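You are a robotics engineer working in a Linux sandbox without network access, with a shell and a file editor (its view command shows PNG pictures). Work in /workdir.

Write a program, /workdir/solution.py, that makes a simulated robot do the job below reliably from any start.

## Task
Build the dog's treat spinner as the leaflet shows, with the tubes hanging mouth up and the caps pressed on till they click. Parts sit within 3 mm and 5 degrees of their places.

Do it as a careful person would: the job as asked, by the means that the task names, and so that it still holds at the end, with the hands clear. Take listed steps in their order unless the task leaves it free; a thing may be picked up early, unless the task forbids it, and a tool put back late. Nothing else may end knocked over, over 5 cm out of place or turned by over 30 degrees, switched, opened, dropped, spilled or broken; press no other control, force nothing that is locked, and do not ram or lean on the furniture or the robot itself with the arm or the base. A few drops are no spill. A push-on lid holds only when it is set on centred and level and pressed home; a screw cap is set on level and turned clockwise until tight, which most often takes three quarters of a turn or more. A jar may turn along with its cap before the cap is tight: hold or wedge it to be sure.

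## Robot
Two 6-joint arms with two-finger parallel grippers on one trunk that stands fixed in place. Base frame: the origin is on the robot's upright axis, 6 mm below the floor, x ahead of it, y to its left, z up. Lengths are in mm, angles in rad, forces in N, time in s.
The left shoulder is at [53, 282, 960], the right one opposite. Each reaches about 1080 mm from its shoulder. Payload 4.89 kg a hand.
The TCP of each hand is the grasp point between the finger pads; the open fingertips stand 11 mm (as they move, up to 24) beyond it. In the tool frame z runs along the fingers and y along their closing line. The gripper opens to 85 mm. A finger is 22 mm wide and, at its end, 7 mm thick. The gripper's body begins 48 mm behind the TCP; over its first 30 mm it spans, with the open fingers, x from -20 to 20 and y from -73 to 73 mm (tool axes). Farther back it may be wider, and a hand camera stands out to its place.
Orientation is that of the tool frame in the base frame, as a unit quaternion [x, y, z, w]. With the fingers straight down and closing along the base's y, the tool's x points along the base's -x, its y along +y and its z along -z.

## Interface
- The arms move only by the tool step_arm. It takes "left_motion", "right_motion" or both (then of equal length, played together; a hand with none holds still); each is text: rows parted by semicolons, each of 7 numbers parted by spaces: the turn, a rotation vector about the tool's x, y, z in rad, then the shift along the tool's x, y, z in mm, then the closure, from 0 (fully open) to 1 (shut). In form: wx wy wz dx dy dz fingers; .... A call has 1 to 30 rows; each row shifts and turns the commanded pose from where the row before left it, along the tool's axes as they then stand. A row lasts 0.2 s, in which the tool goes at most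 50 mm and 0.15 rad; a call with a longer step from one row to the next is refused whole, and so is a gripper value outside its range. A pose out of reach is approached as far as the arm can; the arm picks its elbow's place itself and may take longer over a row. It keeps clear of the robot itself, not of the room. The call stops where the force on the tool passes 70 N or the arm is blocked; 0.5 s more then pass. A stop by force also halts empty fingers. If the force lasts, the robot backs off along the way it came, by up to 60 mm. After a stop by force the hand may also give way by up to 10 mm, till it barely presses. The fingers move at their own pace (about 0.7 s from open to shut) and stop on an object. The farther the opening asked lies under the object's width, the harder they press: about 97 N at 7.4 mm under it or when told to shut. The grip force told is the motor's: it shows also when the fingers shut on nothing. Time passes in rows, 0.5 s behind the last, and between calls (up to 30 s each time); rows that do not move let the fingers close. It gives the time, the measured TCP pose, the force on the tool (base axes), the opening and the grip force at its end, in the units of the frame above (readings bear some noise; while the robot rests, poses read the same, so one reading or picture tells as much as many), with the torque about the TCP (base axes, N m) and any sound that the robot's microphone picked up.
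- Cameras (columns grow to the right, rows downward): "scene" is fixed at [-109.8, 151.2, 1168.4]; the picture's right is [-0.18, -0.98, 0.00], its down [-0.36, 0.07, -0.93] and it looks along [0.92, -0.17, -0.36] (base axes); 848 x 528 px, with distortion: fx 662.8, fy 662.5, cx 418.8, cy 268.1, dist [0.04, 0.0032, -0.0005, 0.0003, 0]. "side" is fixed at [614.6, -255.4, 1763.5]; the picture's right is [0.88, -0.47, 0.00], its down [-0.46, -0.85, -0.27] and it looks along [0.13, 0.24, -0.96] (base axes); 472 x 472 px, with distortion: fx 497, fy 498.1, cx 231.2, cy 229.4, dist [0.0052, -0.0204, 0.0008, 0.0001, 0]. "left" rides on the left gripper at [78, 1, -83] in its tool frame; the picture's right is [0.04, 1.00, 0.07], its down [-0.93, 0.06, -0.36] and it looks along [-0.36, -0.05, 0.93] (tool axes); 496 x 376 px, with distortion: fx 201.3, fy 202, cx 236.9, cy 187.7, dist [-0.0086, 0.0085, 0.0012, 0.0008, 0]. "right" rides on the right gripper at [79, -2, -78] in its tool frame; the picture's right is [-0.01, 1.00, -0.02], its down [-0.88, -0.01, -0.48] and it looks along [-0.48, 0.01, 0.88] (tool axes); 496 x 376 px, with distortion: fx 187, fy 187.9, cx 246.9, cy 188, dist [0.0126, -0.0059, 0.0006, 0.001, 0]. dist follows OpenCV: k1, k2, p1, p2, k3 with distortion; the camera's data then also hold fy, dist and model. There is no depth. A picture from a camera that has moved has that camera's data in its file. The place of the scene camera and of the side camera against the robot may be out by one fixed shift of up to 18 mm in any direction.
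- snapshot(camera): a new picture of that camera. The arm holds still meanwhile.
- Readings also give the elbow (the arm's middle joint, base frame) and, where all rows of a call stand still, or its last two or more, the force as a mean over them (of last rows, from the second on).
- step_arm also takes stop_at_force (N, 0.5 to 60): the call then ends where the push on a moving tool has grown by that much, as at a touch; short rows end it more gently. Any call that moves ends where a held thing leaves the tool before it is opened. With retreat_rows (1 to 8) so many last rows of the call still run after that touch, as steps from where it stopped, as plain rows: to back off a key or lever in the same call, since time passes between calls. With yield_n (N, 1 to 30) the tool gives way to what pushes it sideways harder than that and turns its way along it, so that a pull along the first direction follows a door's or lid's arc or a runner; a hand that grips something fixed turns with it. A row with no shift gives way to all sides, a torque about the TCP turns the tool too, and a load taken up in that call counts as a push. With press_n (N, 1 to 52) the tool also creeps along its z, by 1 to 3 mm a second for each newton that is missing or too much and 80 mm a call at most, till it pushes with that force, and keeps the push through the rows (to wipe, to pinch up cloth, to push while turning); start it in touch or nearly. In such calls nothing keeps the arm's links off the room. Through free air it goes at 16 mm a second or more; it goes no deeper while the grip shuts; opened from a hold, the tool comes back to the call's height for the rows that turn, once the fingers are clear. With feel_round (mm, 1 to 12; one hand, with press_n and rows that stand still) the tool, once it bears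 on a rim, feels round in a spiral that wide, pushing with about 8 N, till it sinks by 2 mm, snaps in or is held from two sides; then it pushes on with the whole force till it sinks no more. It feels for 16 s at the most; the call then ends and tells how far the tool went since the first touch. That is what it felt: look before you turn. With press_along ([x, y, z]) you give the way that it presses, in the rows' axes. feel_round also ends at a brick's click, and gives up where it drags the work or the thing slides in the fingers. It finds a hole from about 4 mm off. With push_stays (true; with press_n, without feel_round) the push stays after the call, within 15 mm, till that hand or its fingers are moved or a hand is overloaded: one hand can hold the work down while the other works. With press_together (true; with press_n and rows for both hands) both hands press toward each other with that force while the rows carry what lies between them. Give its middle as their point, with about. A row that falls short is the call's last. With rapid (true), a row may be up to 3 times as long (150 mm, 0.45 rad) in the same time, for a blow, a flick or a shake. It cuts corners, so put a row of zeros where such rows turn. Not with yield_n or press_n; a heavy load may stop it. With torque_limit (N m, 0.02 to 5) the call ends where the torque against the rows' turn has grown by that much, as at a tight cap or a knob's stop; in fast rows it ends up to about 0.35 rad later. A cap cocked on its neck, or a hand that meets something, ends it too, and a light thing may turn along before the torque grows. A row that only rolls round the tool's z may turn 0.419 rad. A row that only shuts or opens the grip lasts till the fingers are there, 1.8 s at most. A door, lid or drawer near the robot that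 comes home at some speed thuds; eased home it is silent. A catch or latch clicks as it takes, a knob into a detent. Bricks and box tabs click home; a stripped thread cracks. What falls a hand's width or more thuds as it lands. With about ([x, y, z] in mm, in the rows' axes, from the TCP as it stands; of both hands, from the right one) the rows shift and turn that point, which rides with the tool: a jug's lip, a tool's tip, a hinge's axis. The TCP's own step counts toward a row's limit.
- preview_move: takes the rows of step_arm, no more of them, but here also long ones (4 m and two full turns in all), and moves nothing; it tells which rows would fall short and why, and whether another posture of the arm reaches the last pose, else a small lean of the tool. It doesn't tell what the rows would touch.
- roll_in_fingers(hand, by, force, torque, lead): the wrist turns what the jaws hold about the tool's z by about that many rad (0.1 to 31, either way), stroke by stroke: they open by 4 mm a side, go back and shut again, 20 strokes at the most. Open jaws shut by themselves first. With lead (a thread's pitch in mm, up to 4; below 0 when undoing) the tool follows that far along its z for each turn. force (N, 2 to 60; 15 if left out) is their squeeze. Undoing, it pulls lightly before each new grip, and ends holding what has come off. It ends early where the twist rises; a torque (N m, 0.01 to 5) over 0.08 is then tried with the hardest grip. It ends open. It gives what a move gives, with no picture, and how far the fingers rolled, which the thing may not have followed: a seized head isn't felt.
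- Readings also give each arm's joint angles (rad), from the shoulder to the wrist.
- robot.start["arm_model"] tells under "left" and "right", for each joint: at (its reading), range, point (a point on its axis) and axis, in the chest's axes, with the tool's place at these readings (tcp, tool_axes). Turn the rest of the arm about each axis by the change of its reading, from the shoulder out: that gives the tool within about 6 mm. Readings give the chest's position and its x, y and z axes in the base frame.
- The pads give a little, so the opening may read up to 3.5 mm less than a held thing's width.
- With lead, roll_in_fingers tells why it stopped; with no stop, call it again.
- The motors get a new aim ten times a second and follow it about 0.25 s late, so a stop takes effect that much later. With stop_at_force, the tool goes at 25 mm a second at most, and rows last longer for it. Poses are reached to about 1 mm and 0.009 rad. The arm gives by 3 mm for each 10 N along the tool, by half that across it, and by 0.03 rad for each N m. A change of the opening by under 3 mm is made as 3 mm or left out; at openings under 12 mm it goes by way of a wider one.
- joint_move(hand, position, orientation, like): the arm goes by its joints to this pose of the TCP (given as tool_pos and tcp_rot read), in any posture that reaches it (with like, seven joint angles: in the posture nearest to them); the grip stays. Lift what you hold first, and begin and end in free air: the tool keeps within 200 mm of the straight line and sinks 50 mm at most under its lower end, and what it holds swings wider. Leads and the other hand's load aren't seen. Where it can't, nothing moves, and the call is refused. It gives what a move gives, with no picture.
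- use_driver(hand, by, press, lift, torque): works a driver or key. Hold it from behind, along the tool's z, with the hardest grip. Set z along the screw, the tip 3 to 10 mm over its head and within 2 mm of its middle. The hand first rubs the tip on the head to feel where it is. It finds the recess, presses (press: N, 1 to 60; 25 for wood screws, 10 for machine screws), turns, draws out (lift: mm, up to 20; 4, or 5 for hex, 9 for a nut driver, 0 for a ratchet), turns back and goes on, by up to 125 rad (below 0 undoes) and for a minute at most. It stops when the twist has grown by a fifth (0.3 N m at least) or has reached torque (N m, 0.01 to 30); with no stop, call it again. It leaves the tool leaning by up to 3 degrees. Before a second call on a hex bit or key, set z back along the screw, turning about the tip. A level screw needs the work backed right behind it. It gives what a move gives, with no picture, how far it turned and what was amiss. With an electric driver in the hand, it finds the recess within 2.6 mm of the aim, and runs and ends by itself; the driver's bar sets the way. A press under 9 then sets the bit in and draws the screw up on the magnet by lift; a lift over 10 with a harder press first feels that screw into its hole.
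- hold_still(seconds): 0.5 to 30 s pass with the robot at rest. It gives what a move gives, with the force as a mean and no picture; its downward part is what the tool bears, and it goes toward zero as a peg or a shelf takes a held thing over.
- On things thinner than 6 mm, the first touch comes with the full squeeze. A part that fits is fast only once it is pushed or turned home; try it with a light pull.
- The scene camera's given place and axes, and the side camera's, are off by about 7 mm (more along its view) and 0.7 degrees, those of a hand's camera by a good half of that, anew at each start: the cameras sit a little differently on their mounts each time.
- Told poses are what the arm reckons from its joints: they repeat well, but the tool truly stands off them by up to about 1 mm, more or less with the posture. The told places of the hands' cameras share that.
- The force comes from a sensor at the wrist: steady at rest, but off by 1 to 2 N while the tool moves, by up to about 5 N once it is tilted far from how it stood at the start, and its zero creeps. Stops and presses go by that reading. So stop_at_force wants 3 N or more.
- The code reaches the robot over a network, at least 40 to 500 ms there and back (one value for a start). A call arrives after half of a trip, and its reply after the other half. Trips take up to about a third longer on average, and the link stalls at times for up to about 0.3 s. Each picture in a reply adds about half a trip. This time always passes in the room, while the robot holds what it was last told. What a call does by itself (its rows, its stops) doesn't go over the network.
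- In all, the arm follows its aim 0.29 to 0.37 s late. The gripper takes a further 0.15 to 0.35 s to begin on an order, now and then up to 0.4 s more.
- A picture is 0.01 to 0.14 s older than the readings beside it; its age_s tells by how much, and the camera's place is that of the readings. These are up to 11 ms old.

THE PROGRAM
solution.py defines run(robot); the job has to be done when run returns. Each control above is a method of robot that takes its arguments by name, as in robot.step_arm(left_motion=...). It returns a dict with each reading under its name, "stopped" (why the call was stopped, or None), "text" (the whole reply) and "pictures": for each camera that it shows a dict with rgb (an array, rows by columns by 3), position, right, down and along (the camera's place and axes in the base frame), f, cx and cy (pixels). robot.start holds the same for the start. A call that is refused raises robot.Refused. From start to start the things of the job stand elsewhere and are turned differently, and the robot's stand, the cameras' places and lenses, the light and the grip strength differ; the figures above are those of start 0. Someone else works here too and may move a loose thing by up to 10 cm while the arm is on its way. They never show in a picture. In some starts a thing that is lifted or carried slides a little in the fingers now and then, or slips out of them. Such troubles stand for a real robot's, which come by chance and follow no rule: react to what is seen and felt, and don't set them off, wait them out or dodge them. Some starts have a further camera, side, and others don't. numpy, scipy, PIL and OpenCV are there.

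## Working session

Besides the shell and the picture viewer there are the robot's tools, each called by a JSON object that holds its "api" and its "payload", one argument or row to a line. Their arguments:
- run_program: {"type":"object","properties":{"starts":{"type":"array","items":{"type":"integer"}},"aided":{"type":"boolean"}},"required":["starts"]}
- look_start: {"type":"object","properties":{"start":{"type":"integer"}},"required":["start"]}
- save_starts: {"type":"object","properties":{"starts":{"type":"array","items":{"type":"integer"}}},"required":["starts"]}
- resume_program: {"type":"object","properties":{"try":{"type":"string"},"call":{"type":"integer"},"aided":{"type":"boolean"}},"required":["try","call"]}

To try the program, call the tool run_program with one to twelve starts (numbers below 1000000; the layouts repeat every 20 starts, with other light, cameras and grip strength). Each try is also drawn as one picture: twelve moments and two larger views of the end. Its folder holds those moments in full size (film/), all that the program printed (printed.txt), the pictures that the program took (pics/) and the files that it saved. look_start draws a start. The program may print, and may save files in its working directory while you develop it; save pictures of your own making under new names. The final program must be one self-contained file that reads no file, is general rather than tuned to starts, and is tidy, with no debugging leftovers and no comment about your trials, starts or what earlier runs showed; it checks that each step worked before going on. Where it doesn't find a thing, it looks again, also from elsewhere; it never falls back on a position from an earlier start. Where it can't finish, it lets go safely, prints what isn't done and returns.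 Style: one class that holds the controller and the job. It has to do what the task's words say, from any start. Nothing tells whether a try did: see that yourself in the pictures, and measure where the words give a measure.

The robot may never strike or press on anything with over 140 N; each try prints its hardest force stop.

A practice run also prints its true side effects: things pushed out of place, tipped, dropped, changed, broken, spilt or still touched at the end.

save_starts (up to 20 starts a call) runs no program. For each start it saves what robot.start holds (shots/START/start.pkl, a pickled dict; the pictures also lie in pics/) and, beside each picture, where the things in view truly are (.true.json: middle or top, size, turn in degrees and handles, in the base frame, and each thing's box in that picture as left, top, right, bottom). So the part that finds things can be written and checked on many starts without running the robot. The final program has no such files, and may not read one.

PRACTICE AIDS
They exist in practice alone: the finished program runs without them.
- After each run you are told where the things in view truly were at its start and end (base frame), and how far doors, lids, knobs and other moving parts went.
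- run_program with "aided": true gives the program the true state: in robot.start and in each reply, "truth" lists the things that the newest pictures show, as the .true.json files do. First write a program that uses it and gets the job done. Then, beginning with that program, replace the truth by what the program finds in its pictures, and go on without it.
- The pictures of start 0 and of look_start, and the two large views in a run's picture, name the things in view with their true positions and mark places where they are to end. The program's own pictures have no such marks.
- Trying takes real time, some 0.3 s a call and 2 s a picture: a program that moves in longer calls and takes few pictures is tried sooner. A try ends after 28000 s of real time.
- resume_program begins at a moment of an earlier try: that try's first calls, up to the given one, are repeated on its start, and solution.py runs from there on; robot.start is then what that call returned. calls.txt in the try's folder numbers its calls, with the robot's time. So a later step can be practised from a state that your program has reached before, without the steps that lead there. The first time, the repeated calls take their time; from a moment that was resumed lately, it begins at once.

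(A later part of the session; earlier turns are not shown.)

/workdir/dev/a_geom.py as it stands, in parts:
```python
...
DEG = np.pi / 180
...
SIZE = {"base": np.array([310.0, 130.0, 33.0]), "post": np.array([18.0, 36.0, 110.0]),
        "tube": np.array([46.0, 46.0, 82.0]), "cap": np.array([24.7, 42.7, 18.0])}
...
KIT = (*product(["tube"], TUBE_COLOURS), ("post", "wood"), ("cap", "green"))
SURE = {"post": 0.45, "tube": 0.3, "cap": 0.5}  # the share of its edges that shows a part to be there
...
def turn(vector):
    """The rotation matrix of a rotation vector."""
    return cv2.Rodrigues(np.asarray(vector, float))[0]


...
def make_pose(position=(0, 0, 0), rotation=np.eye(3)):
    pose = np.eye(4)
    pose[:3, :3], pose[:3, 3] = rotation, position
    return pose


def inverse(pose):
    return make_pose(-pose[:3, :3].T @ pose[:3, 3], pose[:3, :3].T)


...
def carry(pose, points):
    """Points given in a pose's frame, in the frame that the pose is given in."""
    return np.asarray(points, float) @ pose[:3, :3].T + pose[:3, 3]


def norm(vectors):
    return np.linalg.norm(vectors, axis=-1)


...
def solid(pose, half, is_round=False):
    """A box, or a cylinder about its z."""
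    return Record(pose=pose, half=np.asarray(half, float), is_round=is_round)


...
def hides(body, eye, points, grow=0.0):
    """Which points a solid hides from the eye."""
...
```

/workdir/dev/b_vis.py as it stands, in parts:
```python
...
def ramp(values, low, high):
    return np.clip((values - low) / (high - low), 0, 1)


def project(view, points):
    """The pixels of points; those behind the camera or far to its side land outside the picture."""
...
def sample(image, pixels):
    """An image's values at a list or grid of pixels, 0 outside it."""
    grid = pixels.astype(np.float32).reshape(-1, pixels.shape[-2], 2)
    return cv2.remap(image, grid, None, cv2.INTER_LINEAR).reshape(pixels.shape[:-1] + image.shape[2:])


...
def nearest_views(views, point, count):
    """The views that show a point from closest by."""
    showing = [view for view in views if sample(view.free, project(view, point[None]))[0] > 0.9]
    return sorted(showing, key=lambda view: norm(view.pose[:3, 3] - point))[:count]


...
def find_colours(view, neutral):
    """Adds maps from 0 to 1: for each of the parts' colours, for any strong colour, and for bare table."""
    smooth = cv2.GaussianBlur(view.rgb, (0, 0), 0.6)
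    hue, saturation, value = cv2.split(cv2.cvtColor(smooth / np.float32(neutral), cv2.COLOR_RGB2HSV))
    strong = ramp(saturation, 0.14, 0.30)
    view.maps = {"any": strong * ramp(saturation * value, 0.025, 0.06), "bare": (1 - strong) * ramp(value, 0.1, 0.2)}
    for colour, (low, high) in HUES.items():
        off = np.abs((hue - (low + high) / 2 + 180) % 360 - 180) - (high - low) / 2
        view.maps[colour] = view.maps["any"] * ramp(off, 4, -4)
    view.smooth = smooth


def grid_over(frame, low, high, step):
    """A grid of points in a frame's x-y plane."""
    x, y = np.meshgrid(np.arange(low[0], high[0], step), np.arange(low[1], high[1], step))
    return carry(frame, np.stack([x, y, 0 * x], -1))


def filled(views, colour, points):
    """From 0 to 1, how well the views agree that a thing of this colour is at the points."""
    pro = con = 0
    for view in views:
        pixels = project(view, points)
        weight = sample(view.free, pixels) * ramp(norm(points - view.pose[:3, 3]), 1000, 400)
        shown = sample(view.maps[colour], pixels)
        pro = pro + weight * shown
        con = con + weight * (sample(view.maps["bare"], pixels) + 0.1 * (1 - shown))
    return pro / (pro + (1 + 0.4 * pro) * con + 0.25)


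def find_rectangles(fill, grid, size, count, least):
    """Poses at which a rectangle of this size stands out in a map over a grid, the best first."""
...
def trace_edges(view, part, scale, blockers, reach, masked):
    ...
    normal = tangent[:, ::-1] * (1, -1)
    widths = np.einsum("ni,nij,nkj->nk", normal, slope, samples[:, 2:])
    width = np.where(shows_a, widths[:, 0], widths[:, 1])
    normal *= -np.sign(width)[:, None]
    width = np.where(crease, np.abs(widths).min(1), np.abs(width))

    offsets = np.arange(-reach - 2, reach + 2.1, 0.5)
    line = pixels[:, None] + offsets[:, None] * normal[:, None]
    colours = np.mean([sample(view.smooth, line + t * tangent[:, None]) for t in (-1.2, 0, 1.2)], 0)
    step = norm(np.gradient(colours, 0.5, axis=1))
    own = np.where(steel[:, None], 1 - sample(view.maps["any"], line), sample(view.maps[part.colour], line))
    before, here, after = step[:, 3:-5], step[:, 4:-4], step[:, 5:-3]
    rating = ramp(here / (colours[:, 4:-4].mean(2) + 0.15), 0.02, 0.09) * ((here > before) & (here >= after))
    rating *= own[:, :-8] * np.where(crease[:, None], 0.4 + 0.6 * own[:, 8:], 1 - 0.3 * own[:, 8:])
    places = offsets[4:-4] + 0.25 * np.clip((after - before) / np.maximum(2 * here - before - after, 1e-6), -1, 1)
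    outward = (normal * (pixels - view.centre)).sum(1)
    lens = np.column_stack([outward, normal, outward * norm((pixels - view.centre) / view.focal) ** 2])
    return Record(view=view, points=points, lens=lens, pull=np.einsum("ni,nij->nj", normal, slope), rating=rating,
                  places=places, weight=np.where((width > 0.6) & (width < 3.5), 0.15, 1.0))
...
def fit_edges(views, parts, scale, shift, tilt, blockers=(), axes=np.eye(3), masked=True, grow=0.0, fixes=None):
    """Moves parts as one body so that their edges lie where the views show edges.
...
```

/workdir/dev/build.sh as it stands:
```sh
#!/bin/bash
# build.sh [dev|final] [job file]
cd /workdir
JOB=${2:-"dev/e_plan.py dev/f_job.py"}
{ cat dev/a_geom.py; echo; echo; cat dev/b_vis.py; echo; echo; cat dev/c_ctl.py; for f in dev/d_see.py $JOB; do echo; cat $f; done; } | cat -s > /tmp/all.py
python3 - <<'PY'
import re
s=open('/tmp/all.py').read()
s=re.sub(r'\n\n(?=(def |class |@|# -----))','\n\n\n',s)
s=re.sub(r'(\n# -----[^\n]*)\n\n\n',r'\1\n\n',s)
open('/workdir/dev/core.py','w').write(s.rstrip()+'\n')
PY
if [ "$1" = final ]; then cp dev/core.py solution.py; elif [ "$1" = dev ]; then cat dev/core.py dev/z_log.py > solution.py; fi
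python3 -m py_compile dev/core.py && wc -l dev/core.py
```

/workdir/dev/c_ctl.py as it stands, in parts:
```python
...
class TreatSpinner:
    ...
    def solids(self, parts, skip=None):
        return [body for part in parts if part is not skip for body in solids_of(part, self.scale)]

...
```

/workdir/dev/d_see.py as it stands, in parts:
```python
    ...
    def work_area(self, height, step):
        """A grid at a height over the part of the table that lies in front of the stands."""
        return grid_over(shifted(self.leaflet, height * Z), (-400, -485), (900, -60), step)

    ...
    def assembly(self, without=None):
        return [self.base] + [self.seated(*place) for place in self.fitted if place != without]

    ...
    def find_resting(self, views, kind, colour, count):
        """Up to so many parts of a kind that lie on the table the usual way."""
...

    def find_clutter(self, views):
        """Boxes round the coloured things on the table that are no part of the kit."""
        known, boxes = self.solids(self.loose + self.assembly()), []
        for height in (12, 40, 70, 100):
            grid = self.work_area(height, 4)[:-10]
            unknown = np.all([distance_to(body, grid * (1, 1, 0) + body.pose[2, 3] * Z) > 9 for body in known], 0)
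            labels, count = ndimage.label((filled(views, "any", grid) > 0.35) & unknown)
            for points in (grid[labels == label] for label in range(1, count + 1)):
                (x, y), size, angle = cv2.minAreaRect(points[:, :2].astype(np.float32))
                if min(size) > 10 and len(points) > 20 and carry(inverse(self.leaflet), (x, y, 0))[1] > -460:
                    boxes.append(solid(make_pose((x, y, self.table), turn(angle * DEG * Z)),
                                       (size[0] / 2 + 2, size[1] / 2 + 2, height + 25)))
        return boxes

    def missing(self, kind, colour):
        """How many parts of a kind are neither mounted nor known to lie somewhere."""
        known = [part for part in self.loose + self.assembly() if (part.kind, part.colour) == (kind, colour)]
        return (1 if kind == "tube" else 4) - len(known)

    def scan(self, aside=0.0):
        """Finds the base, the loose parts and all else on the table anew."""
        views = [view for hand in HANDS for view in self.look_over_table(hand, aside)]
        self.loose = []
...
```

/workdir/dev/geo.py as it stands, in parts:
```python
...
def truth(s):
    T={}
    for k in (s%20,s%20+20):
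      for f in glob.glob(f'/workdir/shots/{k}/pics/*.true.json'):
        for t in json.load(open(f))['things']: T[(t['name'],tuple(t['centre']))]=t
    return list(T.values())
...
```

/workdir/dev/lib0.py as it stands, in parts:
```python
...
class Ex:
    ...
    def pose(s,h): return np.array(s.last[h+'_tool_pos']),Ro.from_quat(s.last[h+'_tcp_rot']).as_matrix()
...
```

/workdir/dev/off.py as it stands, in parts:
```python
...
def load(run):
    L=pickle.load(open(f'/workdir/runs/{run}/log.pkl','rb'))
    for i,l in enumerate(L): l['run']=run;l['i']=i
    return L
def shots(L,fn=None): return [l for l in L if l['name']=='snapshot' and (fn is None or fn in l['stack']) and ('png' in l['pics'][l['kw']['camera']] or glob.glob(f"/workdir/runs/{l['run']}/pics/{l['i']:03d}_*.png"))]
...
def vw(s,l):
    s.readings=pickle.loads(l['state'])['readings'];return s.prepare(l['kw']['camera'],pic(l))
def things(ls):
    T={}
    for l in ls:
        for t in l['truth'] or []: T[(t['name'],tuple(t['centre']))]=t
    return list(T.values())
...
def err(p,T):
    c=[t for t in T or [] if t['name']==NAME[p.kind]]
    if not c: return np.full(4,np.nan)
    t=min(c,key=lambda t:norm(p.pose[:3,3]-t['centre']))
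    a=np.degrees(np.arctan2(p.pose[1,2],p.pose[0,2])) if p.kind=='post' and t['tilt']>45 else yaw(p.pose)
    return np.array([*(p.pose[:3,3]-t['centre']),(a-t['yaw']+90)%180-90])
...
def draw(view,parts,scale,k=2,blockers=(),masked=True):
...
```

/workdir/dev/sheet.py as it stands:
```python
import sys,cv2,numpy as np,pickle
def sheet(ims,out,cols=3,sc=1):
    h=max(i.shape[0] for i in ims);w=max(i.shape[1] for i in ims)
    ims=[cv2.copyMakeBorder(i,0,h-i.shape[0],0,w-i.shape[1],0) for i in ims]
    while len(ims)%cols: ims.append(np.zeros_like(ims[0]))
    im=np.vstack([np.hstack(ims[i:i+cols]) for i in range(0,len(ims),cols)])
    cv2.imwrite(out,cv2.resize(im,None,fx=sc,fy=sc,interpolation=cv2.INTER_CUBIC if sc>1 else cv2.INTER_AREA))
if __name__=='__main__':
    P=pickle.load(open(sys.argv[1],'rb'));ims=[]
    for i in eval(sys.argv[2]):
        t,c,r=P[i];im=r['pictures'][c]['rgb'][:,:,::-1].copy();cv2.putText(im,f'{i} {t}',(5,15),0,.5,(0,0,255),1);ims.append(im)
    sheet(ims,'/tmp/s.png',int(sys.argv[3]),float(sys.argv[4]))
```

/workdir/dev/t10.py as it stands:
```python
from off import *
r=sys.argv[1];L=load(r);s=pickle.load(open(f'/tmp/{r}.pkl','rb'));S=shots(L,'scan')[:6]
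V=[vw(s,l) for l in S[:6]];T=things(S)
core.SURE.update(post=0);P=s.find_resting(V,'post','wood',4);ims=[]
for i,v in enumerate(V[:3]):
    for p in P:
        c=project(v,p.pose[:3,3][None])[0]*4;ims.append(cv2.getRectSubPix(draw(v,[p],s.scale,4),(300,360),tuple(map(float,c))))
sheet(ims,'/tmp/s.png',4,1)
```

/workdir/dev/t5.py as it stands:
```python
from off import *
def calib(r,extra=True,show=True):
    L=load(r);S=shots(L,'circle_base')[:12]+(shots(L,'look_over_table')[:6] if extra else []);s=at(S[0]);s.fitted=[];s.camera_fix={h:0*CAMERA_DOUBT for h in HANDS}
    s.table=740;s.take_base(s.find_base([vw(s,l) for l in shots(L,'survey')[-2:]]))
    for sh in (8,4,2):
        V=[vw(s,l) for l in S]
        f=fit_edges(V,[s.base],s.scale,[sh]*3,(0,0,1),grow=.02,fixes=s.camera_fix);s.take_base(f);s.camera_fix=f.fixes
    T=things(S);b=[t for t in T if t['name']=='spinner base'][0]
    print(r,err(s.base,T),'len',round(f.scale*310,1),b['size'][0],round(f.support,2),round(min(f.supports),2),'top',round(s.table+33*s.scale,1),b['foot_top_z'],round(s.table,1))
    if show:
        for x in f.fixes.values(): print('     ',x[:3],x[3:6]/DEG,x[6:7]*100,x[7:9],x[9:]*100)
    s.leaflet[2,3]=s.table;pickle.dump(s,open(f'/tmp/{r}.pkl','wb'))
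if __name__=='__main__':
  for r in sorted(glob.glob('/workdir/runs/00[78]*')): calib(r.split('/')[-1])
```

View /workdir/start0/pics/000_scene.png

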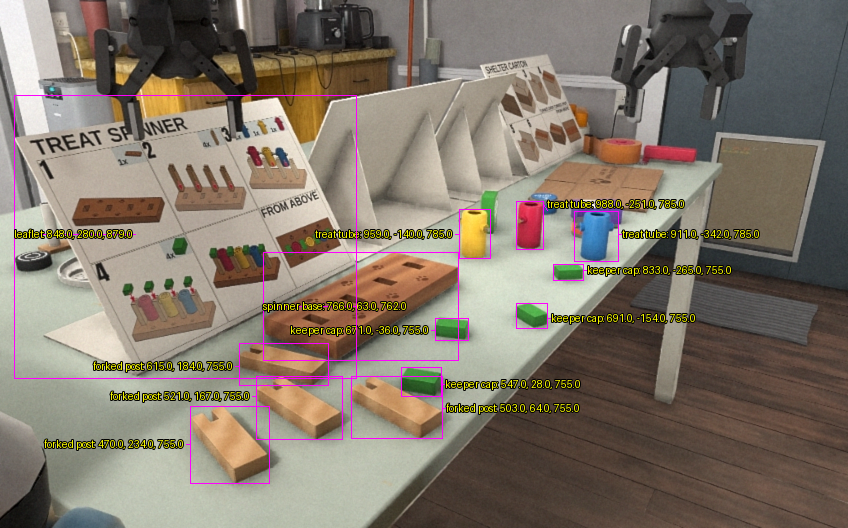

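```bash
cd /workdir/dev && ./build.sh none && time python3 t5.py && cat > t11.py <<'EOF'
from off import *
RUNS=[r.split('/')[-1] for r in sorted(glob.glob('/workdir/runs/00[78]*'))]
def bench(r,show=False):
    L=load(r);s=pickle.load(open(f'/tmp/{r}.pkl','rb'));S=shots(L,'look_over_table')[:6]
    V=[vw(s,l) for l in S];T=things(S);s.loose=[]
    sure=dict(SURE);out=[]
    for kind,colour in KIT:
        core.SURE[kind]=0.0
        n=1 if kind=='tube' else 4
        P=s.find_resting(V,kind,colour,n+2)
        sup=[fit_edges(nearest_views(V,p.pose[:3,3],4),[p],s.scale,(1,1,0),(0,0,2),s.solids(s.loose+[s.base])).support for p in P]
        ok=[norm(err(p,T)[:2])<5 for p in P]
        out.append(f"{colour[:3]}:"+','.join(f"{x:.2f}{'' if o else '*'}" for x,o in zip(sup,ok)))
        s.loose+=[p for p,o in zip(P[:n],ok) if o]
    core.SURE.update(sure)
    E=np.abs([err(p,T) for p in s.loose])
    print(r[4:],' '.join(out),len(s.loose),E.max(0),flush=True)
    return s,V
if __name__=='__main__':
    for r in RUNS: bench(r)
EOF
time python3 t11.py
```

```text
1312 dev/core.py
007_start1 [ 0.39  0.47 -0.08 -0.27] len 302.2 302.0 0.8 0.0 top 772.0 [740.0, 772.0] 739.8
      [ 0.88  0.75 -3.93] [-0.15 -0.08 -0.06] [-0.11] [-0.69 -0.29] [-0.08]
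      [-1.23  1.33 -3.43] [-0.09  0.05 -0.2 ] [-0.26] [-0.67 -0.98] [0.02]
007_start10 [-1.12  0.07 -0.57  0.3 ] len 297.4 298.0 0.75 0.56 top 779.3 [748.0, 780.0] 747.6
      [ 0.46  1.76 -1.78] [ 0.21 -0.05 -0.  ] [-0.46] [ 0.28 -1.07] [-0.08]
      [2.08 3.42 1.98] [ 0.25  0.17 -0.52] [0.04] [ 0.09 -0.42] [-0.2]
007_start12 [-0.04  0.13 -0.97  0.04] len 298.3 299.0 0.75 0.51 top 768.9 [738.0, 770.0] 737.2
      [  2.1    0.96 -11.51] [-0.45 -0.21 -0.12] [0.33] [-0.7  -0.09] [0.05]
      [ 0.2   2.04 -1.54] [-0.03  0.17 -0.55] [-0.01] [ 0.21 -1.33] [0.08]
007_start14 [-0.09  0.15  0.03 -0.46] len 327.0 327.0 0.77 0.65 top 771.4 [737.0, 772.0] 736.6
      [-2.62 -0.41 13.61] [-0.02  0.17 -0.36] [-0.12] [-0.25 -0.46] [-0.25]
      [-0.51  2.41  0.62] [-0.13 -0.09 -0.3 ] [-0.03] [-0.34 -1.62] [-0.01]
007_start3 [ 0.72  0.3  -0.16  0.3 ] len 304.8 305.0 0.75 0.57 top 768.1 [736.0, 768.0] 735.6
      [0.56 0.15 2.54] [ 0.54 -0.27  0.28] [-0.3] [-0.18 -1.24] [-0.25]
      [-0.22  0.45  0.66] [ 0.59 -0.1  -0.03] [-0.16] [-0.52 -0.83] [0.04]
007_start7 [-0.36  1.18 -0.1  -0.24] len 307.4 308.0 0.71 0.52 top 775.3 [743.0, 775.0] 742.5
      [-1.39  2.54  2.27] [0.17 0.4  0.24] [-0.97] [-0.32 -1.15] [-0.04]
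      [-1.73  1.16 -1.65] [ 0.28 -0.43 -0.27] [0.23] [-0.59 -0.02] [-0.08]
008_start6 [0.17 0.7  0.2  0.54] len 307.5 308.0 0.69 0.37 top 763.6 [730.0, 763.0] 730.8
      [-0.72  0.93  4.97] [0.31 0.29 0.13] [-0.63] [ 0.27 -0.79] [-0.43]
      [ 3.64 -2.65  4.72] [ 0.4  -0.11  0.24] [-0.82] [-0.57 -1.37] [-0.24]
start1 red:0.62,0.09*,0.07* yel:0.65,0.16*,0.11* blu:0.63,0.22*,0.08* woo:0.79,0.74,0.74,0.73,0.37*,0.29* gre:0.88,0.85,0.81,0.76,0.38*,0.30* 11 [0.81 0.78 0.4  1.35]
start10 red:0.60,0.15*,0.15* yel:0.60,0.16*,0.09* blu:0.66,0.08*,0.07* woo:0.78,0.70,0.68,0.49,0.25*,0.22* gre:0.86,0.83,0.81,0.71,0.39*,0.33* 11 [1.18 0.6  1.06 1.38]
real	0m14.244s
user	0m20.121s
sys	0m0.660s
Traceback (most recent call last):
  File "/workdir/dev/t11.py", line 20, in <module>
    for r in RUNS: bench(r)
                   ~~~~~^^^
  File "/workdir/dev/t11.py", line 17, in bench
    print(r[4:],' '.join(out),len(s.loose),E.max(0),flush=True)
                                           ~~~~~^^^
ValueError: zero-size array to reduction operation maximum which has no identity

real	0m19.522s
user	0m37.553s
sys	0m0.120s
```

```bash
cd /workdir/dev && python3 - <<'EOF'
s=open('t11.py').read()
s=s.replace("T=things(S);s.loose=[]","T=things(S);s.loose=[]\n    if r.endswith('12'): T=[dict(name=NAME[n],centre=c,yaw=y,tilt=90) for n,c,y in [('post',[600,103,747],-1),('post',[626,201,747],-8),('post',[767,108,747],-13),('post',[766,204,747],-21),('tube',[517,-346,778],176),('tube',[707,-392,778],-177),('tube',[792,-362,778],-94),('cap',[743,308,747],-72),('cap',[611,-378,747],-2),('cap',[632,-434,747],-81),('cap',[557,-254,747],-26)]]")
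open('t11.py','w').write(s)
EOF
export OMP_NUM_THREADS=1; time python3 t11.py
```

```text
start1 red:0.62,0.09*,0.07* yel:0.65,0.16*,0.11* blu:0.63,0.22*,0.08* woo:0.79,0.74,0.74,0.73,0.37*,0.29* gre:0.88,0.85,0.81,0.76,0.38*,0.30* 11 [0.81 0.78 0.4  1.35]
start10 red:0.60,0.15*,0.15* yel:0.60,0.16*,0.09* blu:0.66,0.08*,0.07* woo:0.78,0.70,0.68,0.49,0.25*,0.22* gre:0.86,0.83,0.81,0.71,0.39*,0.33* 11 [1.18 0.6  1.06 1.38]
start12 red:0.57,0.17*,0.17* yel:0.69,0.06*,0.05* blu:0.64,0.08*,0.04* woo:0.79,0.76,0.73,0.69,0.30*,0.30* gre:0.79,0.77,0.73,0.68,0.35*,0.27* 11 [1.58 1.13 1.39 0.96]
start14 red:0.63,0.07*,0.06* yel:0.62,0.17*,0.13* blu:0.69,0.06* woo:0.80,0.77,0.74,0.72,0.70*,0.34* gre:0.88,0.87,0.79,0.79,0.42*,0.30* 11 [0.75 0.92 0.13 0.93]
start3 red:0.51,0.21*,0.14* yel:0.60,0.09*,0.09* blu:0.55,0.06* woo:0.83,0.82,0.78,0.76,0.02*,0.27* gre:0.87,0.77,0.76,0.66,0.28*,0.26* 11 [0.85 0.86 0.53 1.15]
start7 red:0.58,0.15*,0.13* yel:0.64,0.08*,0.06* blu:0.66,0.08*,0.03* woo:0.78,0.75,0.61,0.60,0.05*,0.26* gre:0.80,0.80,0.80,0.79,0.38*,0.22* 11 [1.18 1.77 0.53 1.25]
start6 red:0.59,0.08*,0.10* yel:0.60,0.09*,0.08* blu:0.57 woo:0.65,0.50,0.00*,0.46,0.32,0.25* gre:0.80,0.78,0.77,0.76,0.32* 10 [0.93 2.03 0.76 1.01]
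real	0m43.145s
user	0m42.864s
sys	0m0.220s
```

```bash
cd /workdir/dev && python3 t10.py 008_start6
```

```text
(no output)
```

View /tmp/s.png

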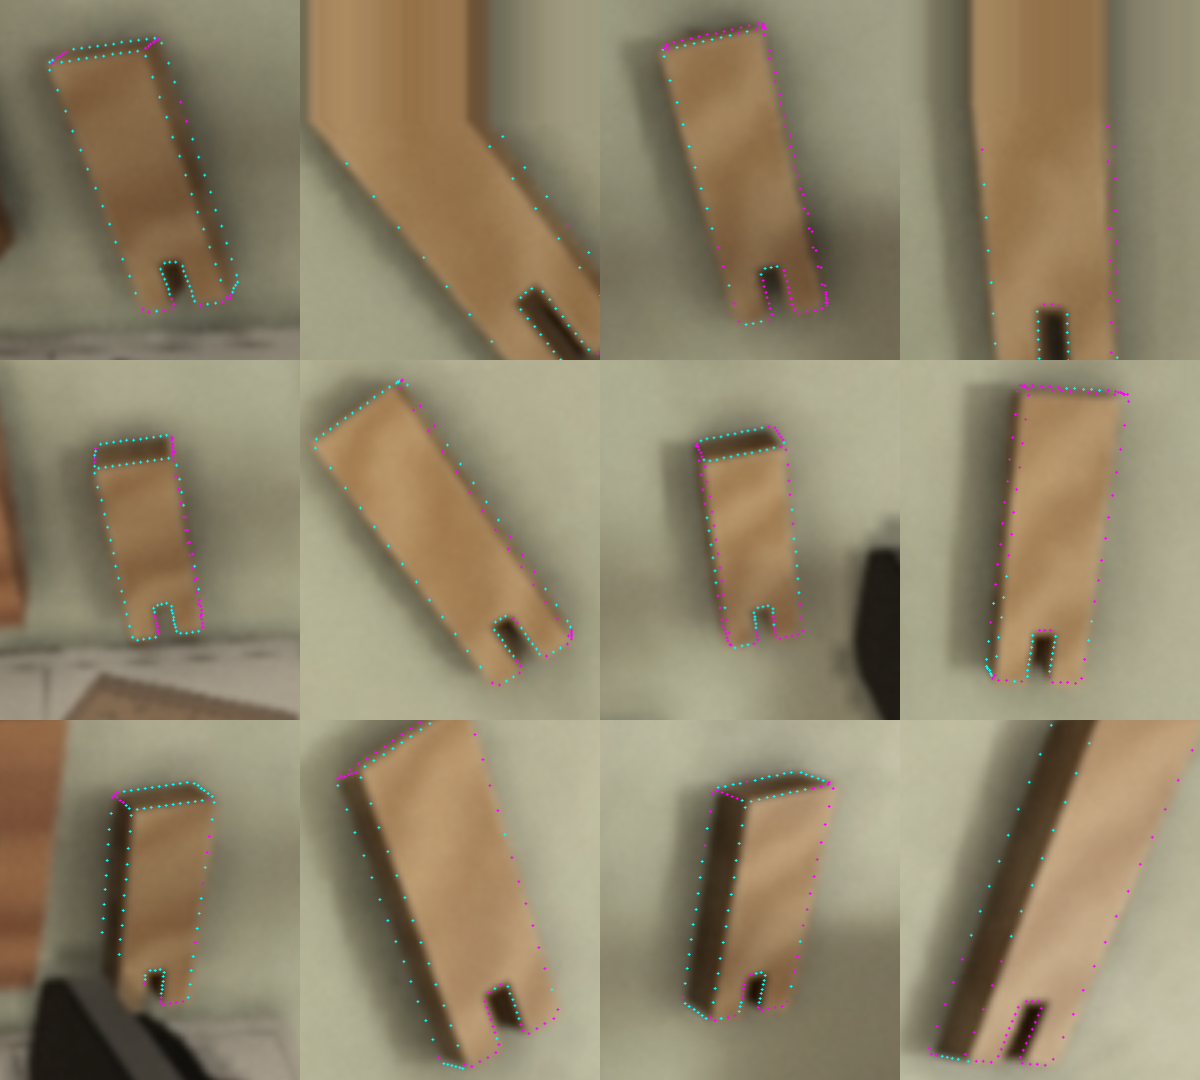

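```bash
cd /workdir/dev && python3 - <<'EOF'
s=open('b_vis.py').read()
s=s.replace("""    view.smooth = smooth
""","""    view.vivid = 2.6 * smooth - 1.6 * smooth.mean(2, keepdims=True)
""")
s=s.replace("sample(view.smooth, line","sample(view.vivid, line")
s=s.replace("1 - sample(view.maps[\"any\"], line), sample(view.maps[part.colour], line))","1 - sample(view.maps[\"any\"], line), sample(view.maps[part.colour], line) ** 0.4)")
open('b_vis.py','w').write(s)
EOF
./build.sh none; export OMP_NUM_THREADS=1; python3 t5.py | grep start; time python3 t11.py
```

```text
1312 dev/core.py
007_start1 [ 0.41  0.45 -0.08 -0.26] len 302.2 302.0 0.81 0.0 top 772.0 [740.0, 772.0] 739.8
007_start10 [-1.08  0.06 -0.55  0.28] len 297.4 298.0 0.78 0.58 top 779.3 [748.0, 780.0] 747.6
007_start12 [-0.08  0.12 -0.94  0.05] len 298.3 299.0 0.77 0.68 top 768.9 [738.0, 770.0] 737.2
007_start14 [-0.12  0.14  0.02 -0.45] len 327.0 327.0 0.78 0.64 top 771.4 [737.0, 772.0] 736.6
007_start3 [ 0.66  0.29 -0.11  0.29] len 304.7 305.0 0.76 0.6 top 768.1 [736.0, 768.0] 735.7
007_start7 [-0.41  1.24  0.02 -0.24] len 307.3 308.0 0.72 0.52 top 775.4 [743.0, 775.0] 742.7
008_start6 [0.24 0.67 0.19 0.54] len 307.5 308.0 0.73 0.54 top 763.6 [730.0, 763.0] 730.8
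start1 red:0.64,0.14*,0.12* yel:0.65,0.20*,0.14* blu:0.64,0.22*,0.08* woo:0.86,0.82,0.82,0.75,0.79*,0.36* gre:0.88,0.84,0.81,0.79,0.42*,0.25* 11 [0.76 0.75 0.4  1.29]
start10 red:0.61,0.19*,0.19* yel:0.57,0.12*,0.11* blu:0.66,0.15*,0.08* woo:0.84,0.73,0.72,0.58,0.28*,0.26* gre:0.85,0.84,0.81,0.76,0.40*,0.32* 11 [1.06 0.61 1.04 1.34]
start12 red:0.20*,0.20*,0.19* yel:0.69,0.06*,0.06* blu:0.65,0.06*,0.04* woo:0.83,0.81,0.80,0.71,0.32*,0.29* gre:0.82,0.80,0.81,0.71,0.39*,0.26* 10 [0.84 0.69 1.37 0.97]
start14 red:0.63,0.08*,0.06* yel:0.60,0.17*,0.16* blu:0.69,0.06* woo:0.82,0.79,0.77,0.77,0.35*,0.26* gre:0.86,0.84,0.82,0.80,0.43*,0.32* 11 [0.8  1.06 0.14 0.52]
start3 red:0.51,0.29*,0.18* yel:0.59,0.16*,0.11* blu:0.57,0.07* woo:0.87,0.86,0.84,0.81,0.02*,0.27* gre:0.87,0.78,0.77,0.77,0.29*,0.28* 11 [0.9  0.87 0.48 1.12]
start7 red:0.56,0.17*,0.15* yel:0.60,0.13*,0.08* blu:0.63,0.06*,0.04* woo:0.80,0.79,0.64,0.62,0.27*,0.26* gre:0.81,0.81,0.78,0.77,0.39*,0.22* 11 [1.51 2.19 0.41 0.68]
start6 red:0.57,0.12*,0.13* yel:0.59,0.14*,0.11* blu:0.57 woo:0.75,0.63,0.57,0.00*,0.44,0.36* gre:0.80,0.80,0.77,0.76,0.35*,0.18* 10 [0.98 1.62 0.76 1.  ]
real	0m46.493s
user	0m45.689s
sys	0m0.231s
```

```bash
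cd /workdir/dev && cat > t10.py <<'EOF'
from off import *
r='007_start12';L=load(r);s=pickle.load(open(f'/tmp/{r}.pkl','rb'));S=shots(L,'look_over_table')[:6]
V=[vw(s,l) for l in S];s.loose=[]
size=SIZE['tube']*s.scale
grid=s.work_area(size[2]-3,3);fill=filled(V,'red',grid)
for t in find_rectangles(fill,grid,size[:2],20,.1): print(t[:3,3])
ims=[(v.rgb[:,:,::-1]*255).astype(np.uint8) for v in V]+[cv2.cvtColor((v.maps['red']*255).astype(np.uint8),cv2.COLOR_GRAY2BGR) for v in V]+[cv2.cvtColor((fill[::-1]*255).astype(np.uint8),cv2.COLOR_GRAY2BGR)]
sheet(ims,'/tmp/s.png',4,.8)
EOF
python3 t10.py
```

```text
[ 519.49 -358.56  813.08]
[ 701.73 -828.96  813.08]
[ 604.68 -713.76  813.08]
[ 783.03 -194.9   813.08]
[933.12  10.23 813.08]
[746.82  77.04 813.08]
[ 879.42 -105.01  813.08]
[ 552.75 -750.8   813.08]
[ 524.88 -395.28  813.08]
[ 710.79 -193.72  813.08]
[ 920.91 -112.17  813.08]
[ 564.1  -788.11  813.08]
[792.53 -39.07 813.08]
[885.07 -48.3  813.08]
[ 912.88 -192.77  813.08]
[790.9  398.25 813.08]
[722.66  16.13 813.08]
[ 672.48 -850.16  813.08]
[ 784.21 -152.81  813.08]
[ 713.15 -109.54  813.08]
```

View /tmp/s.png

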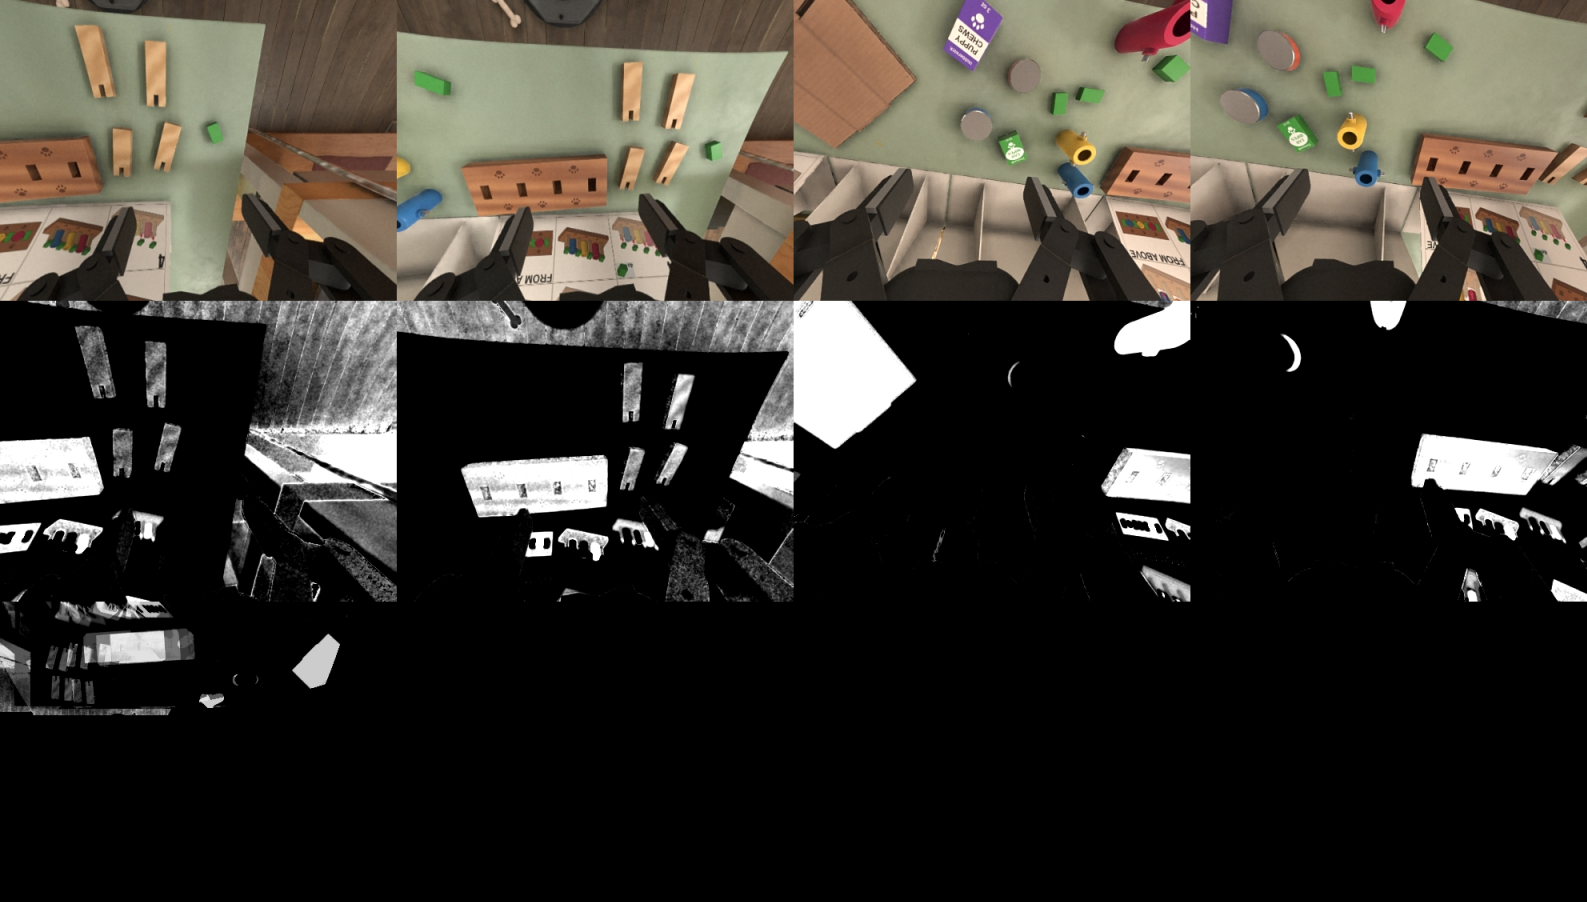

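```bash
cd /workdir/dev && cat geo.py | head -20; python3 - <<'EOF'
import geo,collections,numpy as np
D=collections.defaultdict(list)
for k in range(20):
    for t in geo.truth(k):
        if 720<t['centre'][2]<900 and t['centre'][0]<1250 and abs(t['centre'][1])<900: D[t['name']].append((k,t['size'],t.get('foot_top_z'),t.get('tilt')))
for n,v in D.items():
    h=[x[2][1]-x[2][0] for x in v if x[2]]
    print(n,len(v),v[0][1],'h',min(h,default=0),max(h,default=0),sorted(set(x[3] for x in v if x[3] is not None))[:5])
EOF
```

```text
import pickle,cv2,sys,numpy as np,json,glob
sys.path.insert(0,'dev');from sheet import sheet
def proj(p,X):
    Y=(X-p['position'])@np.array([p['right'],p['down'],p['along']]).T
    z=np.maximum(Y[...,2],1);x=Y[...,0]/z;y=Y[...,1]/z;k1,k2,p1,p2,k3=p['dist'];r=np.minimum(x*x+y*y,4);g=1+k1*r+k2*r*r
    return np.stack([(x*g+2*p1*x*y+p2*(r+2*x*x))*p['f']+p['cx'],(y*g+p1*(r+2*y*y)+2*p2*x*y)*p['fy']+p['cy']],-1)
def truth(s):
    T={}
    for k in (s%20,s%20+20):
      for f in glob.glob(f'/workdir/shots/{k}/pics/*.true.json'):
        for t in json.load(open(f))['things']: T[(t['name'],tuple(t['centre']))]=t
    return list(T.values())
def leaf(s):
    L=[t for t in truth(s) if t['name']=='leaflet' and t['yaw']<0]
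    if not L: return None
    a=np.radians(L[0]['yaw']);c=np.array(L[0]['centre']);c[2]=L[0]['foot_top_z'][0]
    return c,np.array([[np.cos(a),-np.sin(a),0],[np.sin(a),np.cos(a),0],[0,0,1]])
if __name__=='__main__':
    ims=[]
    for s in (0,21,13,15,16,17,18,39):
spinner base 18 [293.0, 123.0, 31.0] h 31.0 35.0 [0]
forked post 76 [17.0, 34.0, 104.0] h 17.0 19.0 [90]
treat tube 60 [72.0, 43.0, 77.0] h 77.0 88.0 [0]
keeper cap 77 [23.0, 40.0, 17.0] h 17.0 19.0 [0]
leaflet 12 [420.0, 193.0, 265.0] h 265.0 266.0 [0]
paw balm tin 19 [53.0, 53.0, 29.0] h 27.0 32.0 [0, 180]
puppy chews box 19 [58.0, 89.0, 33.0] h 32.0 87.0 [0, 90]
ear wipes box 17 [45.0, 71.0, 25.0] h 24.0 75.0 [0, 90]
kitten pate tin 8 [57.0, 57.0, 32.0] h 32.0 35.0 [0, 180]
```

```bash
cd /workdir/dev && python3 - <<'EOF'
s=open('b_vis.py').read()
s=s.replace('''    """Adds maps from 0 to 1: for each of the parts' colours, for any strong colour, and for bare table."""''','''    """Adds maps from 0 to 1: for the parts' colours, for any strong colour, for pale things and for bare table."""''')
s=s.replace('''    strong = ramp(saturation, 0.14, 0.30)
    view.maps = {"any": strong * ramp(saturation * value, 0.025, 0.06), "bare": (1 - strong) * ramp(value, 0.1, 0.2)}
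''','''    strong, lit = ramp(saturation, 0.13, 0.27), ramp(value, 0.1, 0.2)
    view.maps = {"any": strong * ramp(saturation * value, 0.025, 0.06), "pale": (1 - strong) * lit,
                 "bare": ramp(saturation, 0.11, 0.07) * lit}
''')
s=s.replace('sample(view.maps["bare"], pixels) + 0.1','sample(view.maps["pale"], pixels) + 0.1')
open('b_vis.py','w').write(s)
s=open('d_see.py').read()
a=s.index('    def find_clutter');b=s.index('    def missing')
s=s[:a]+'''    def find_clutter(self, views):
        """Boxes round the things on the table that are no part of the kit."""
        floor, known = grid_over(self.leaflet, (-370, -450), (700, -115), 4), self.solids(self.loose + self.assembly())
        levels = floor + np.arange(10, 100, 15)[:, None, None, None] * Z
        seen, bare = False, False
        for view in views:
            pixels = project(view, levels)
            free = sample(view.free, pixels) > 0.9
            hidden = np.any([hides(body, view.pose[:3, 3], floor.reshape(-1, 3), 7) for body in known], 0)
            seen |= free[0] & ~hidden.reshape(floor.shape[:2])
            bare |= free & (sample(view.maps["bare"], pixels) > 0.5)
        heights = 15 * np.cumprod(seen & ~bare, 0).sum(0)
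        labels, count = ndimage.label(ndimage.binary_opening(heights > 0, np.ones((3, 3))))
        boxes = []
        for cells in (labels == label for label in range(1, count + 1)):
            (x, y), size, angle = cv2.minAreaRect(floor[cells][:, :2].astype(np.float32))
            if cells.sum() > 25:
                boxes.append(solid(make_pose((x, y, self.table), turn(angle * DEG * Z)),
                                   (size[0] / 2 + 2, size[1] / 2 + 2, np.percentile(heights[cells], 75) + 10)))
        return boxes

'''+s[b:]
open('d_see.py','w').write(s)
EOF
./build.sh none; cat > t10.py <<'EOF'
from t11 import *
ims=[]
for r in RUNS:
    L=load(r);s=pickle.load(open(f'/tmp/{r}.pkl','rb'));S=shots(L,'look_over_table')[:6]
    V=[vw(s,l) for l in S+shots(L,'circle_base')[:12]];s.loose=[]
    for k,c in KIT: s.loose+=s.find_resting(V,k,c,s.missing(k,c))
    t=time.time();C=s.find_clutter(V[:len(S)]);print(r,len(s.loose),[(carry(inverse(s.leaflet),c.pose[:3,3])[:2].round().tolist(),c.half.round().tolist()) for c in C],time.time()-t)
    v=V[len(S)-1];im=draw(v,s.loose,s.scale,1)
    for c in C:
        for z in (0,1):
            q=project(v,carry(c.pose,c.half*np.array([(-1,-1,z),(1,-1,z),(1,1,z),(-1,1,z)])));cv2.polylines(im,[q.round().astype(np.int32)],True,(0,255*z,255),1)
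    ims.append(im);ims.append(cv2.cvtColor((v.maps['bare']*255).astype(np.uint8),cv2.COLOR_GRAY2BGR))
sheet(ims,'/tmp/s.png',4,.8)
EOF
python3 t10.py
```

```text
1320 dev/core.py
007_start1 11 [([626.0, -400.0], [24.0, 36.0, 70.0]), ([605.0, -336.0], [12.0, 34.0, 70.0]), ([534.0, -288.0], [28.0, 30.0, 70.0]), ([534.0, -210.0], [20.0, 18.0, 70.0]), ([651.0, -194.0], [30.0, 17.0, 70.0]), ([682.0, -176.0], [24.0, 18.0, 55.0]), ([515.0, -162.0], [11.0, 19.0, 55.0])] 0.21192383766174316
007_start10 11 [([672.0, -336.0], [28.0, 48.0, 100.0]), ([560.0, -198.0], [28.0, 22.0, 55.0]), ([629.0, -194.0], [23.0, 11.0, 40.0]), ([-354.0, -160.0], [14.0, 32.0, 59.0]), ([550.0, -142.0], [12.0, 27.0, 40.0])] 0.21973657608032227
007_start12 11 [([629.0, -395.0], [34.0, 50.0, 100.0]), ([530.0, -354.0], [30.0, 26.0, 55.0]), ([598.0, -248.0], [30.0, 32.0, 70.0]), ([510.0, -204.0], [40.0, 28.0, 55.0])] 0.19756364822387695
007_start14 11 [([522.0, -444.0], [102.0, 8.0, 100.0]), ([690.0, -346.0], [10.0, 22.0, 100.0]), ([582.0, -326.0], [30.0, 30.0, 70.0]), ([-358.0, -266.0], [14.0, 34.0, 100.0]), ([612.0, -202.0], [28.0, 46.0, 70.0]), ([690.0, -202.0], [10.0, 14.0, 40.0]), ([-358.0, -128.0], [14.0, 12.0, 55.0])] 0.2111222743988037
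007_start3 11 [([-360.0, -340.0], [12.0, 108.0, 100.0]), ([662.0, -402.0], [30.0, 22.0, 100.0]), ([684.0, -364.0], [16.0, 16.0, 100.0]), ([518.0, -334.0], [30.0, 26.0, 70.0]), ([559.0, -262.0], [28.0, 22.0, 55.0]), ([686.0, -226.0], [22.0, 11.0, 40.0]), ([570.0, -212.0], [22.0, 8.0, 40.0]), ([-358.0, -134.0], [14.0, 18.0, 55.0])] 0.20461511611938477
007_start7 11 [([664.0, -426.0], [22.0, 32.0, 70.0]), ([664.0, -366.0], [10.0, 32.0, 74.0]), ([510.0, -346.0], [26.0, 30.0, 70.0]), ([557.0, -260.0], [17.0, 27.0, 100.0]), ([610.0, -220.0], [8.0, 18.0, 40.0])] 0.2101297378540039
008_start6 10 [([680.0, -402.0], [20.0, 42.0, 100.0]), ([610.0, -318.0], [26.0, 26.0, 55.0]), ([-239.0, -223.0], [60.0, 23.0, 40.0]), ([666.0, -239.0], [26.0, 13.0, 40.0]), ([488.0, -201.0], [29.0, 20.0, 100.0])] 0.29265308380126953
```

View /tmp/s.png

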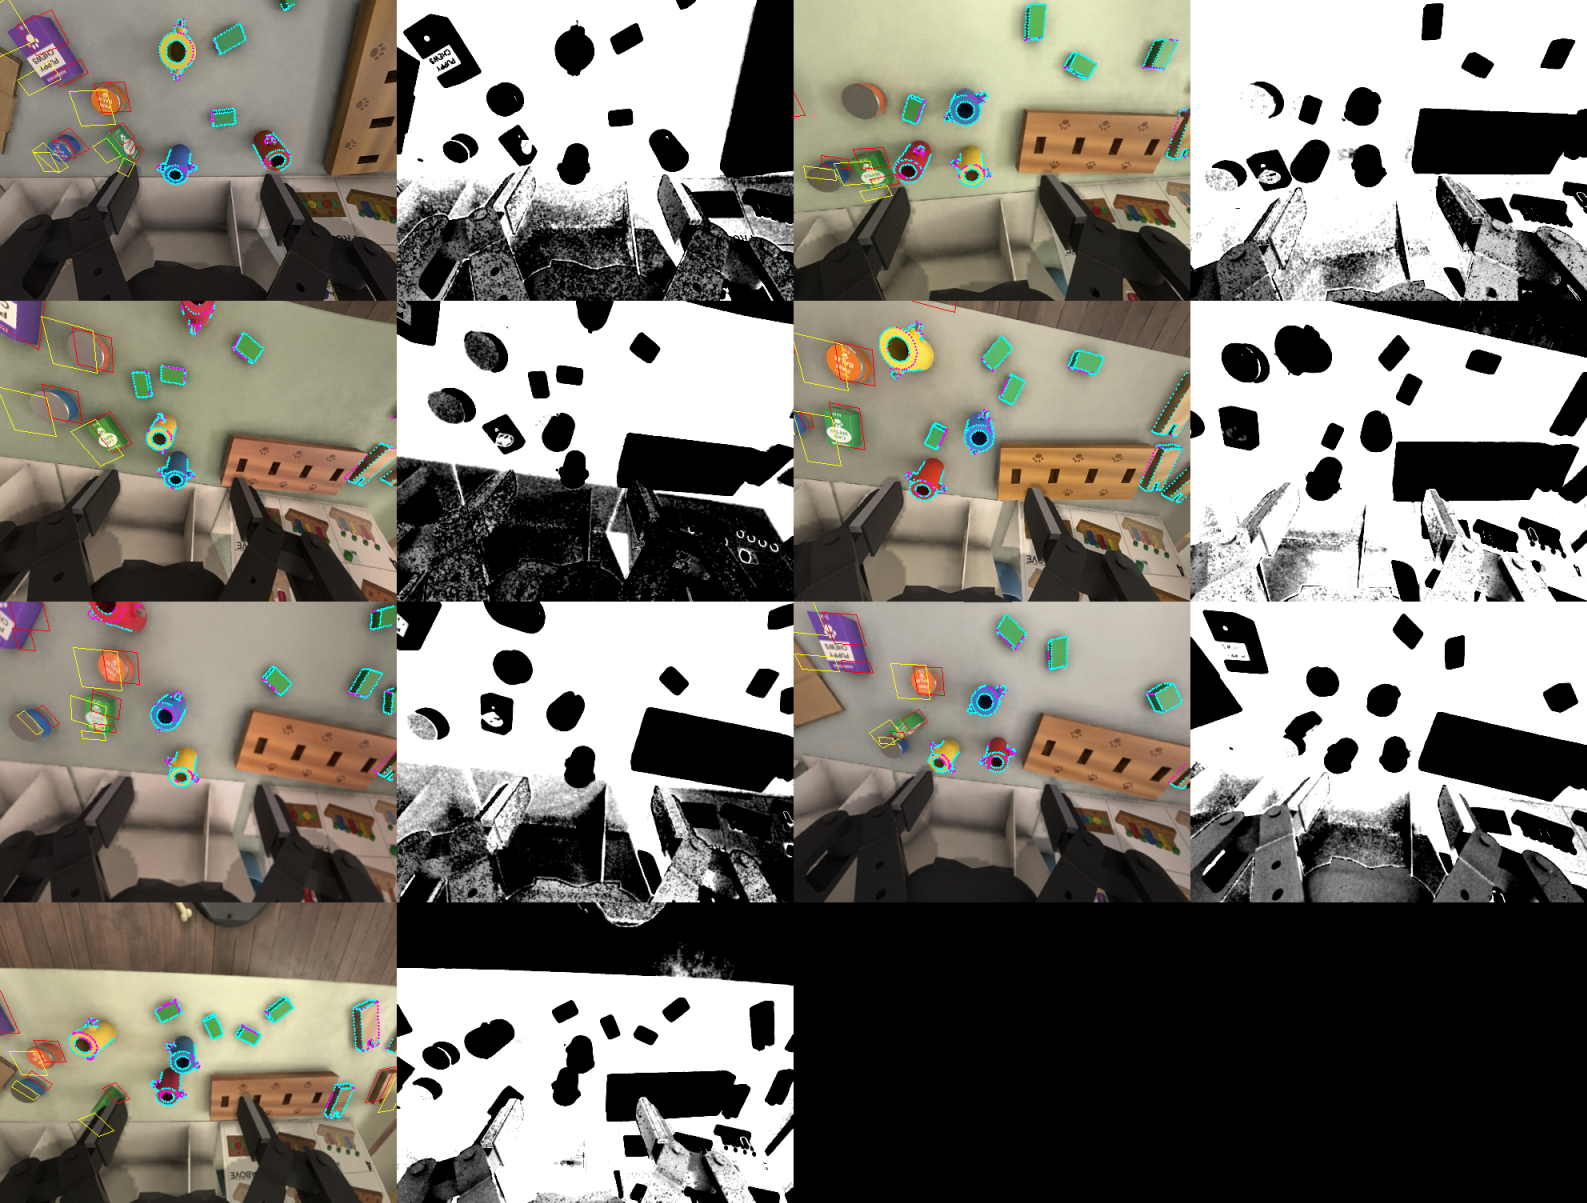

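```bash
cd /workdir/dev && cat > t10.py <<'EOF'
from off import *
r=sys.argv[1];L=load(r);s=pickle.load(open(f'/tmp/{r}.pkl','rb'));S=shots(L,'scan')[:6]
V=[vw(s,l) for l in S[:6]];T=things(S);s.loose=[]
core.SURE.update(post=0);P=s.find_resting(V,'post','wood',6);ims=[]
for p in P:
    f=fit_edges(V[:3],[p],s.scale,(1,1,0),(0,0,2));print(p.pose[:3,3],err(p,T),np.array(f.supports),f.count)
    for v in V[:3]:
        q=project(v,carry(p.pose,[(-9,0,z) for z in (-40,-10,20)]));print('    ',cv2.cvtColor((sample(v.rgb,q)/np.float32(s.neutral['left']))[None],cv2.COLOR_RGB2HSV)[0].ravel(),sample(v.maps['wood'],q))
EOF
python3 t10.py 008_start6
```

```text
[789.97 212.1  739.76] [-0.03  1.1   0.76 -0.2 ] [0.75 0.73 0.78] 265.75
     [24.89  0.4   0.47 25.8   0.37  0.46 25.58  0.34  0.49] [1. 1. 1.]
     [25.36  0.38  0.53 25.87  0.36  0.52 26.43  0.34  0.54] [1. 1. 1.]
     [24.79  0.36  0.51 25.23  0.35  0.5  24.69  0.33  0.53] [1. 1. 1.]
[572.02 180.92 739.76] [-0.98  0.92  0.76  0.39] [0.76 0.69 0.68] 222.7
     [ 0.    0.    0.   26.78  0.38  0.56 26.03  0.38  0.54] [0. 1. 1.]
     [27.14  0.33  0.65 25.84  0.38  0.6  26.28  0.37  0.59] [1. 1. 1.]
     [24.6   0.3   0.66 23.59  0.3   0.64 22.26  0.29  0.61] [1. 1. 1.]
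[743.46 329.58 739.76] [-0.54  1.58  0.76  0.48] [0.6  0.75 0.37] 263.25
     [27.12  0.37  0.54 27.25  0.38  0.52 25.11  0.32  0.49] [1. 1. 1.]
     [26.74  0.35  0.6  26.81  0.36  0.58 25.42  0.3   0.57] [1. 1. 1.]
     [20.85  0.26  0.63 22.28  0.29  0.6  24.    0.28  0.56] [0.93 1.   1.  ]
[577.43 302.31 739.76] [-1.57  1.31  0.76 -1.79] [0.52 0.43 0.47] 185.45
     [ 0.    0.    0.   27.42  0.39  0.53 25.82  0.29  0.6 ] [0. 1. 1.]
     [24.68  0.28  0.66 25.94  0.35  0.59 24.89  0.27  0.66] [1. 1. 1.]
     [19.36  0.21  0.7  15.59  0.21  0.67 13.66  0.15  0.72] [0.55 0.59 0.14]
[ 645.27 -656.02  739.76] [  72.27 -836.02    0.76    9.65] [0.] 0
     [0. 0. 0. 0. 0. 0. 0. 0. 0.] [0. 0. 0.]
     [0. 0. 0. 0. 0. 0. 0. 0. 0.] [0. 0. 0.]
     [0. 0. 0. 0. 0. 0. 0. 0. 0.] [0. 0. 0.]
[ 697.7  -659.95  739.76] [ 124.7  -839.95    0.76  -78.31] [0.] 0
     [0. 0. 0. 0. 0. 0. 0. 0. 0.] [0. 0. 0.]
     [0. 0. 0. 0. 0. 0. 0. 0. 0.] [0. 0. 0.]
     [0. 0. 0. 0. 0. 0. 0. 0. 0.] [0. 0. 0.]
```

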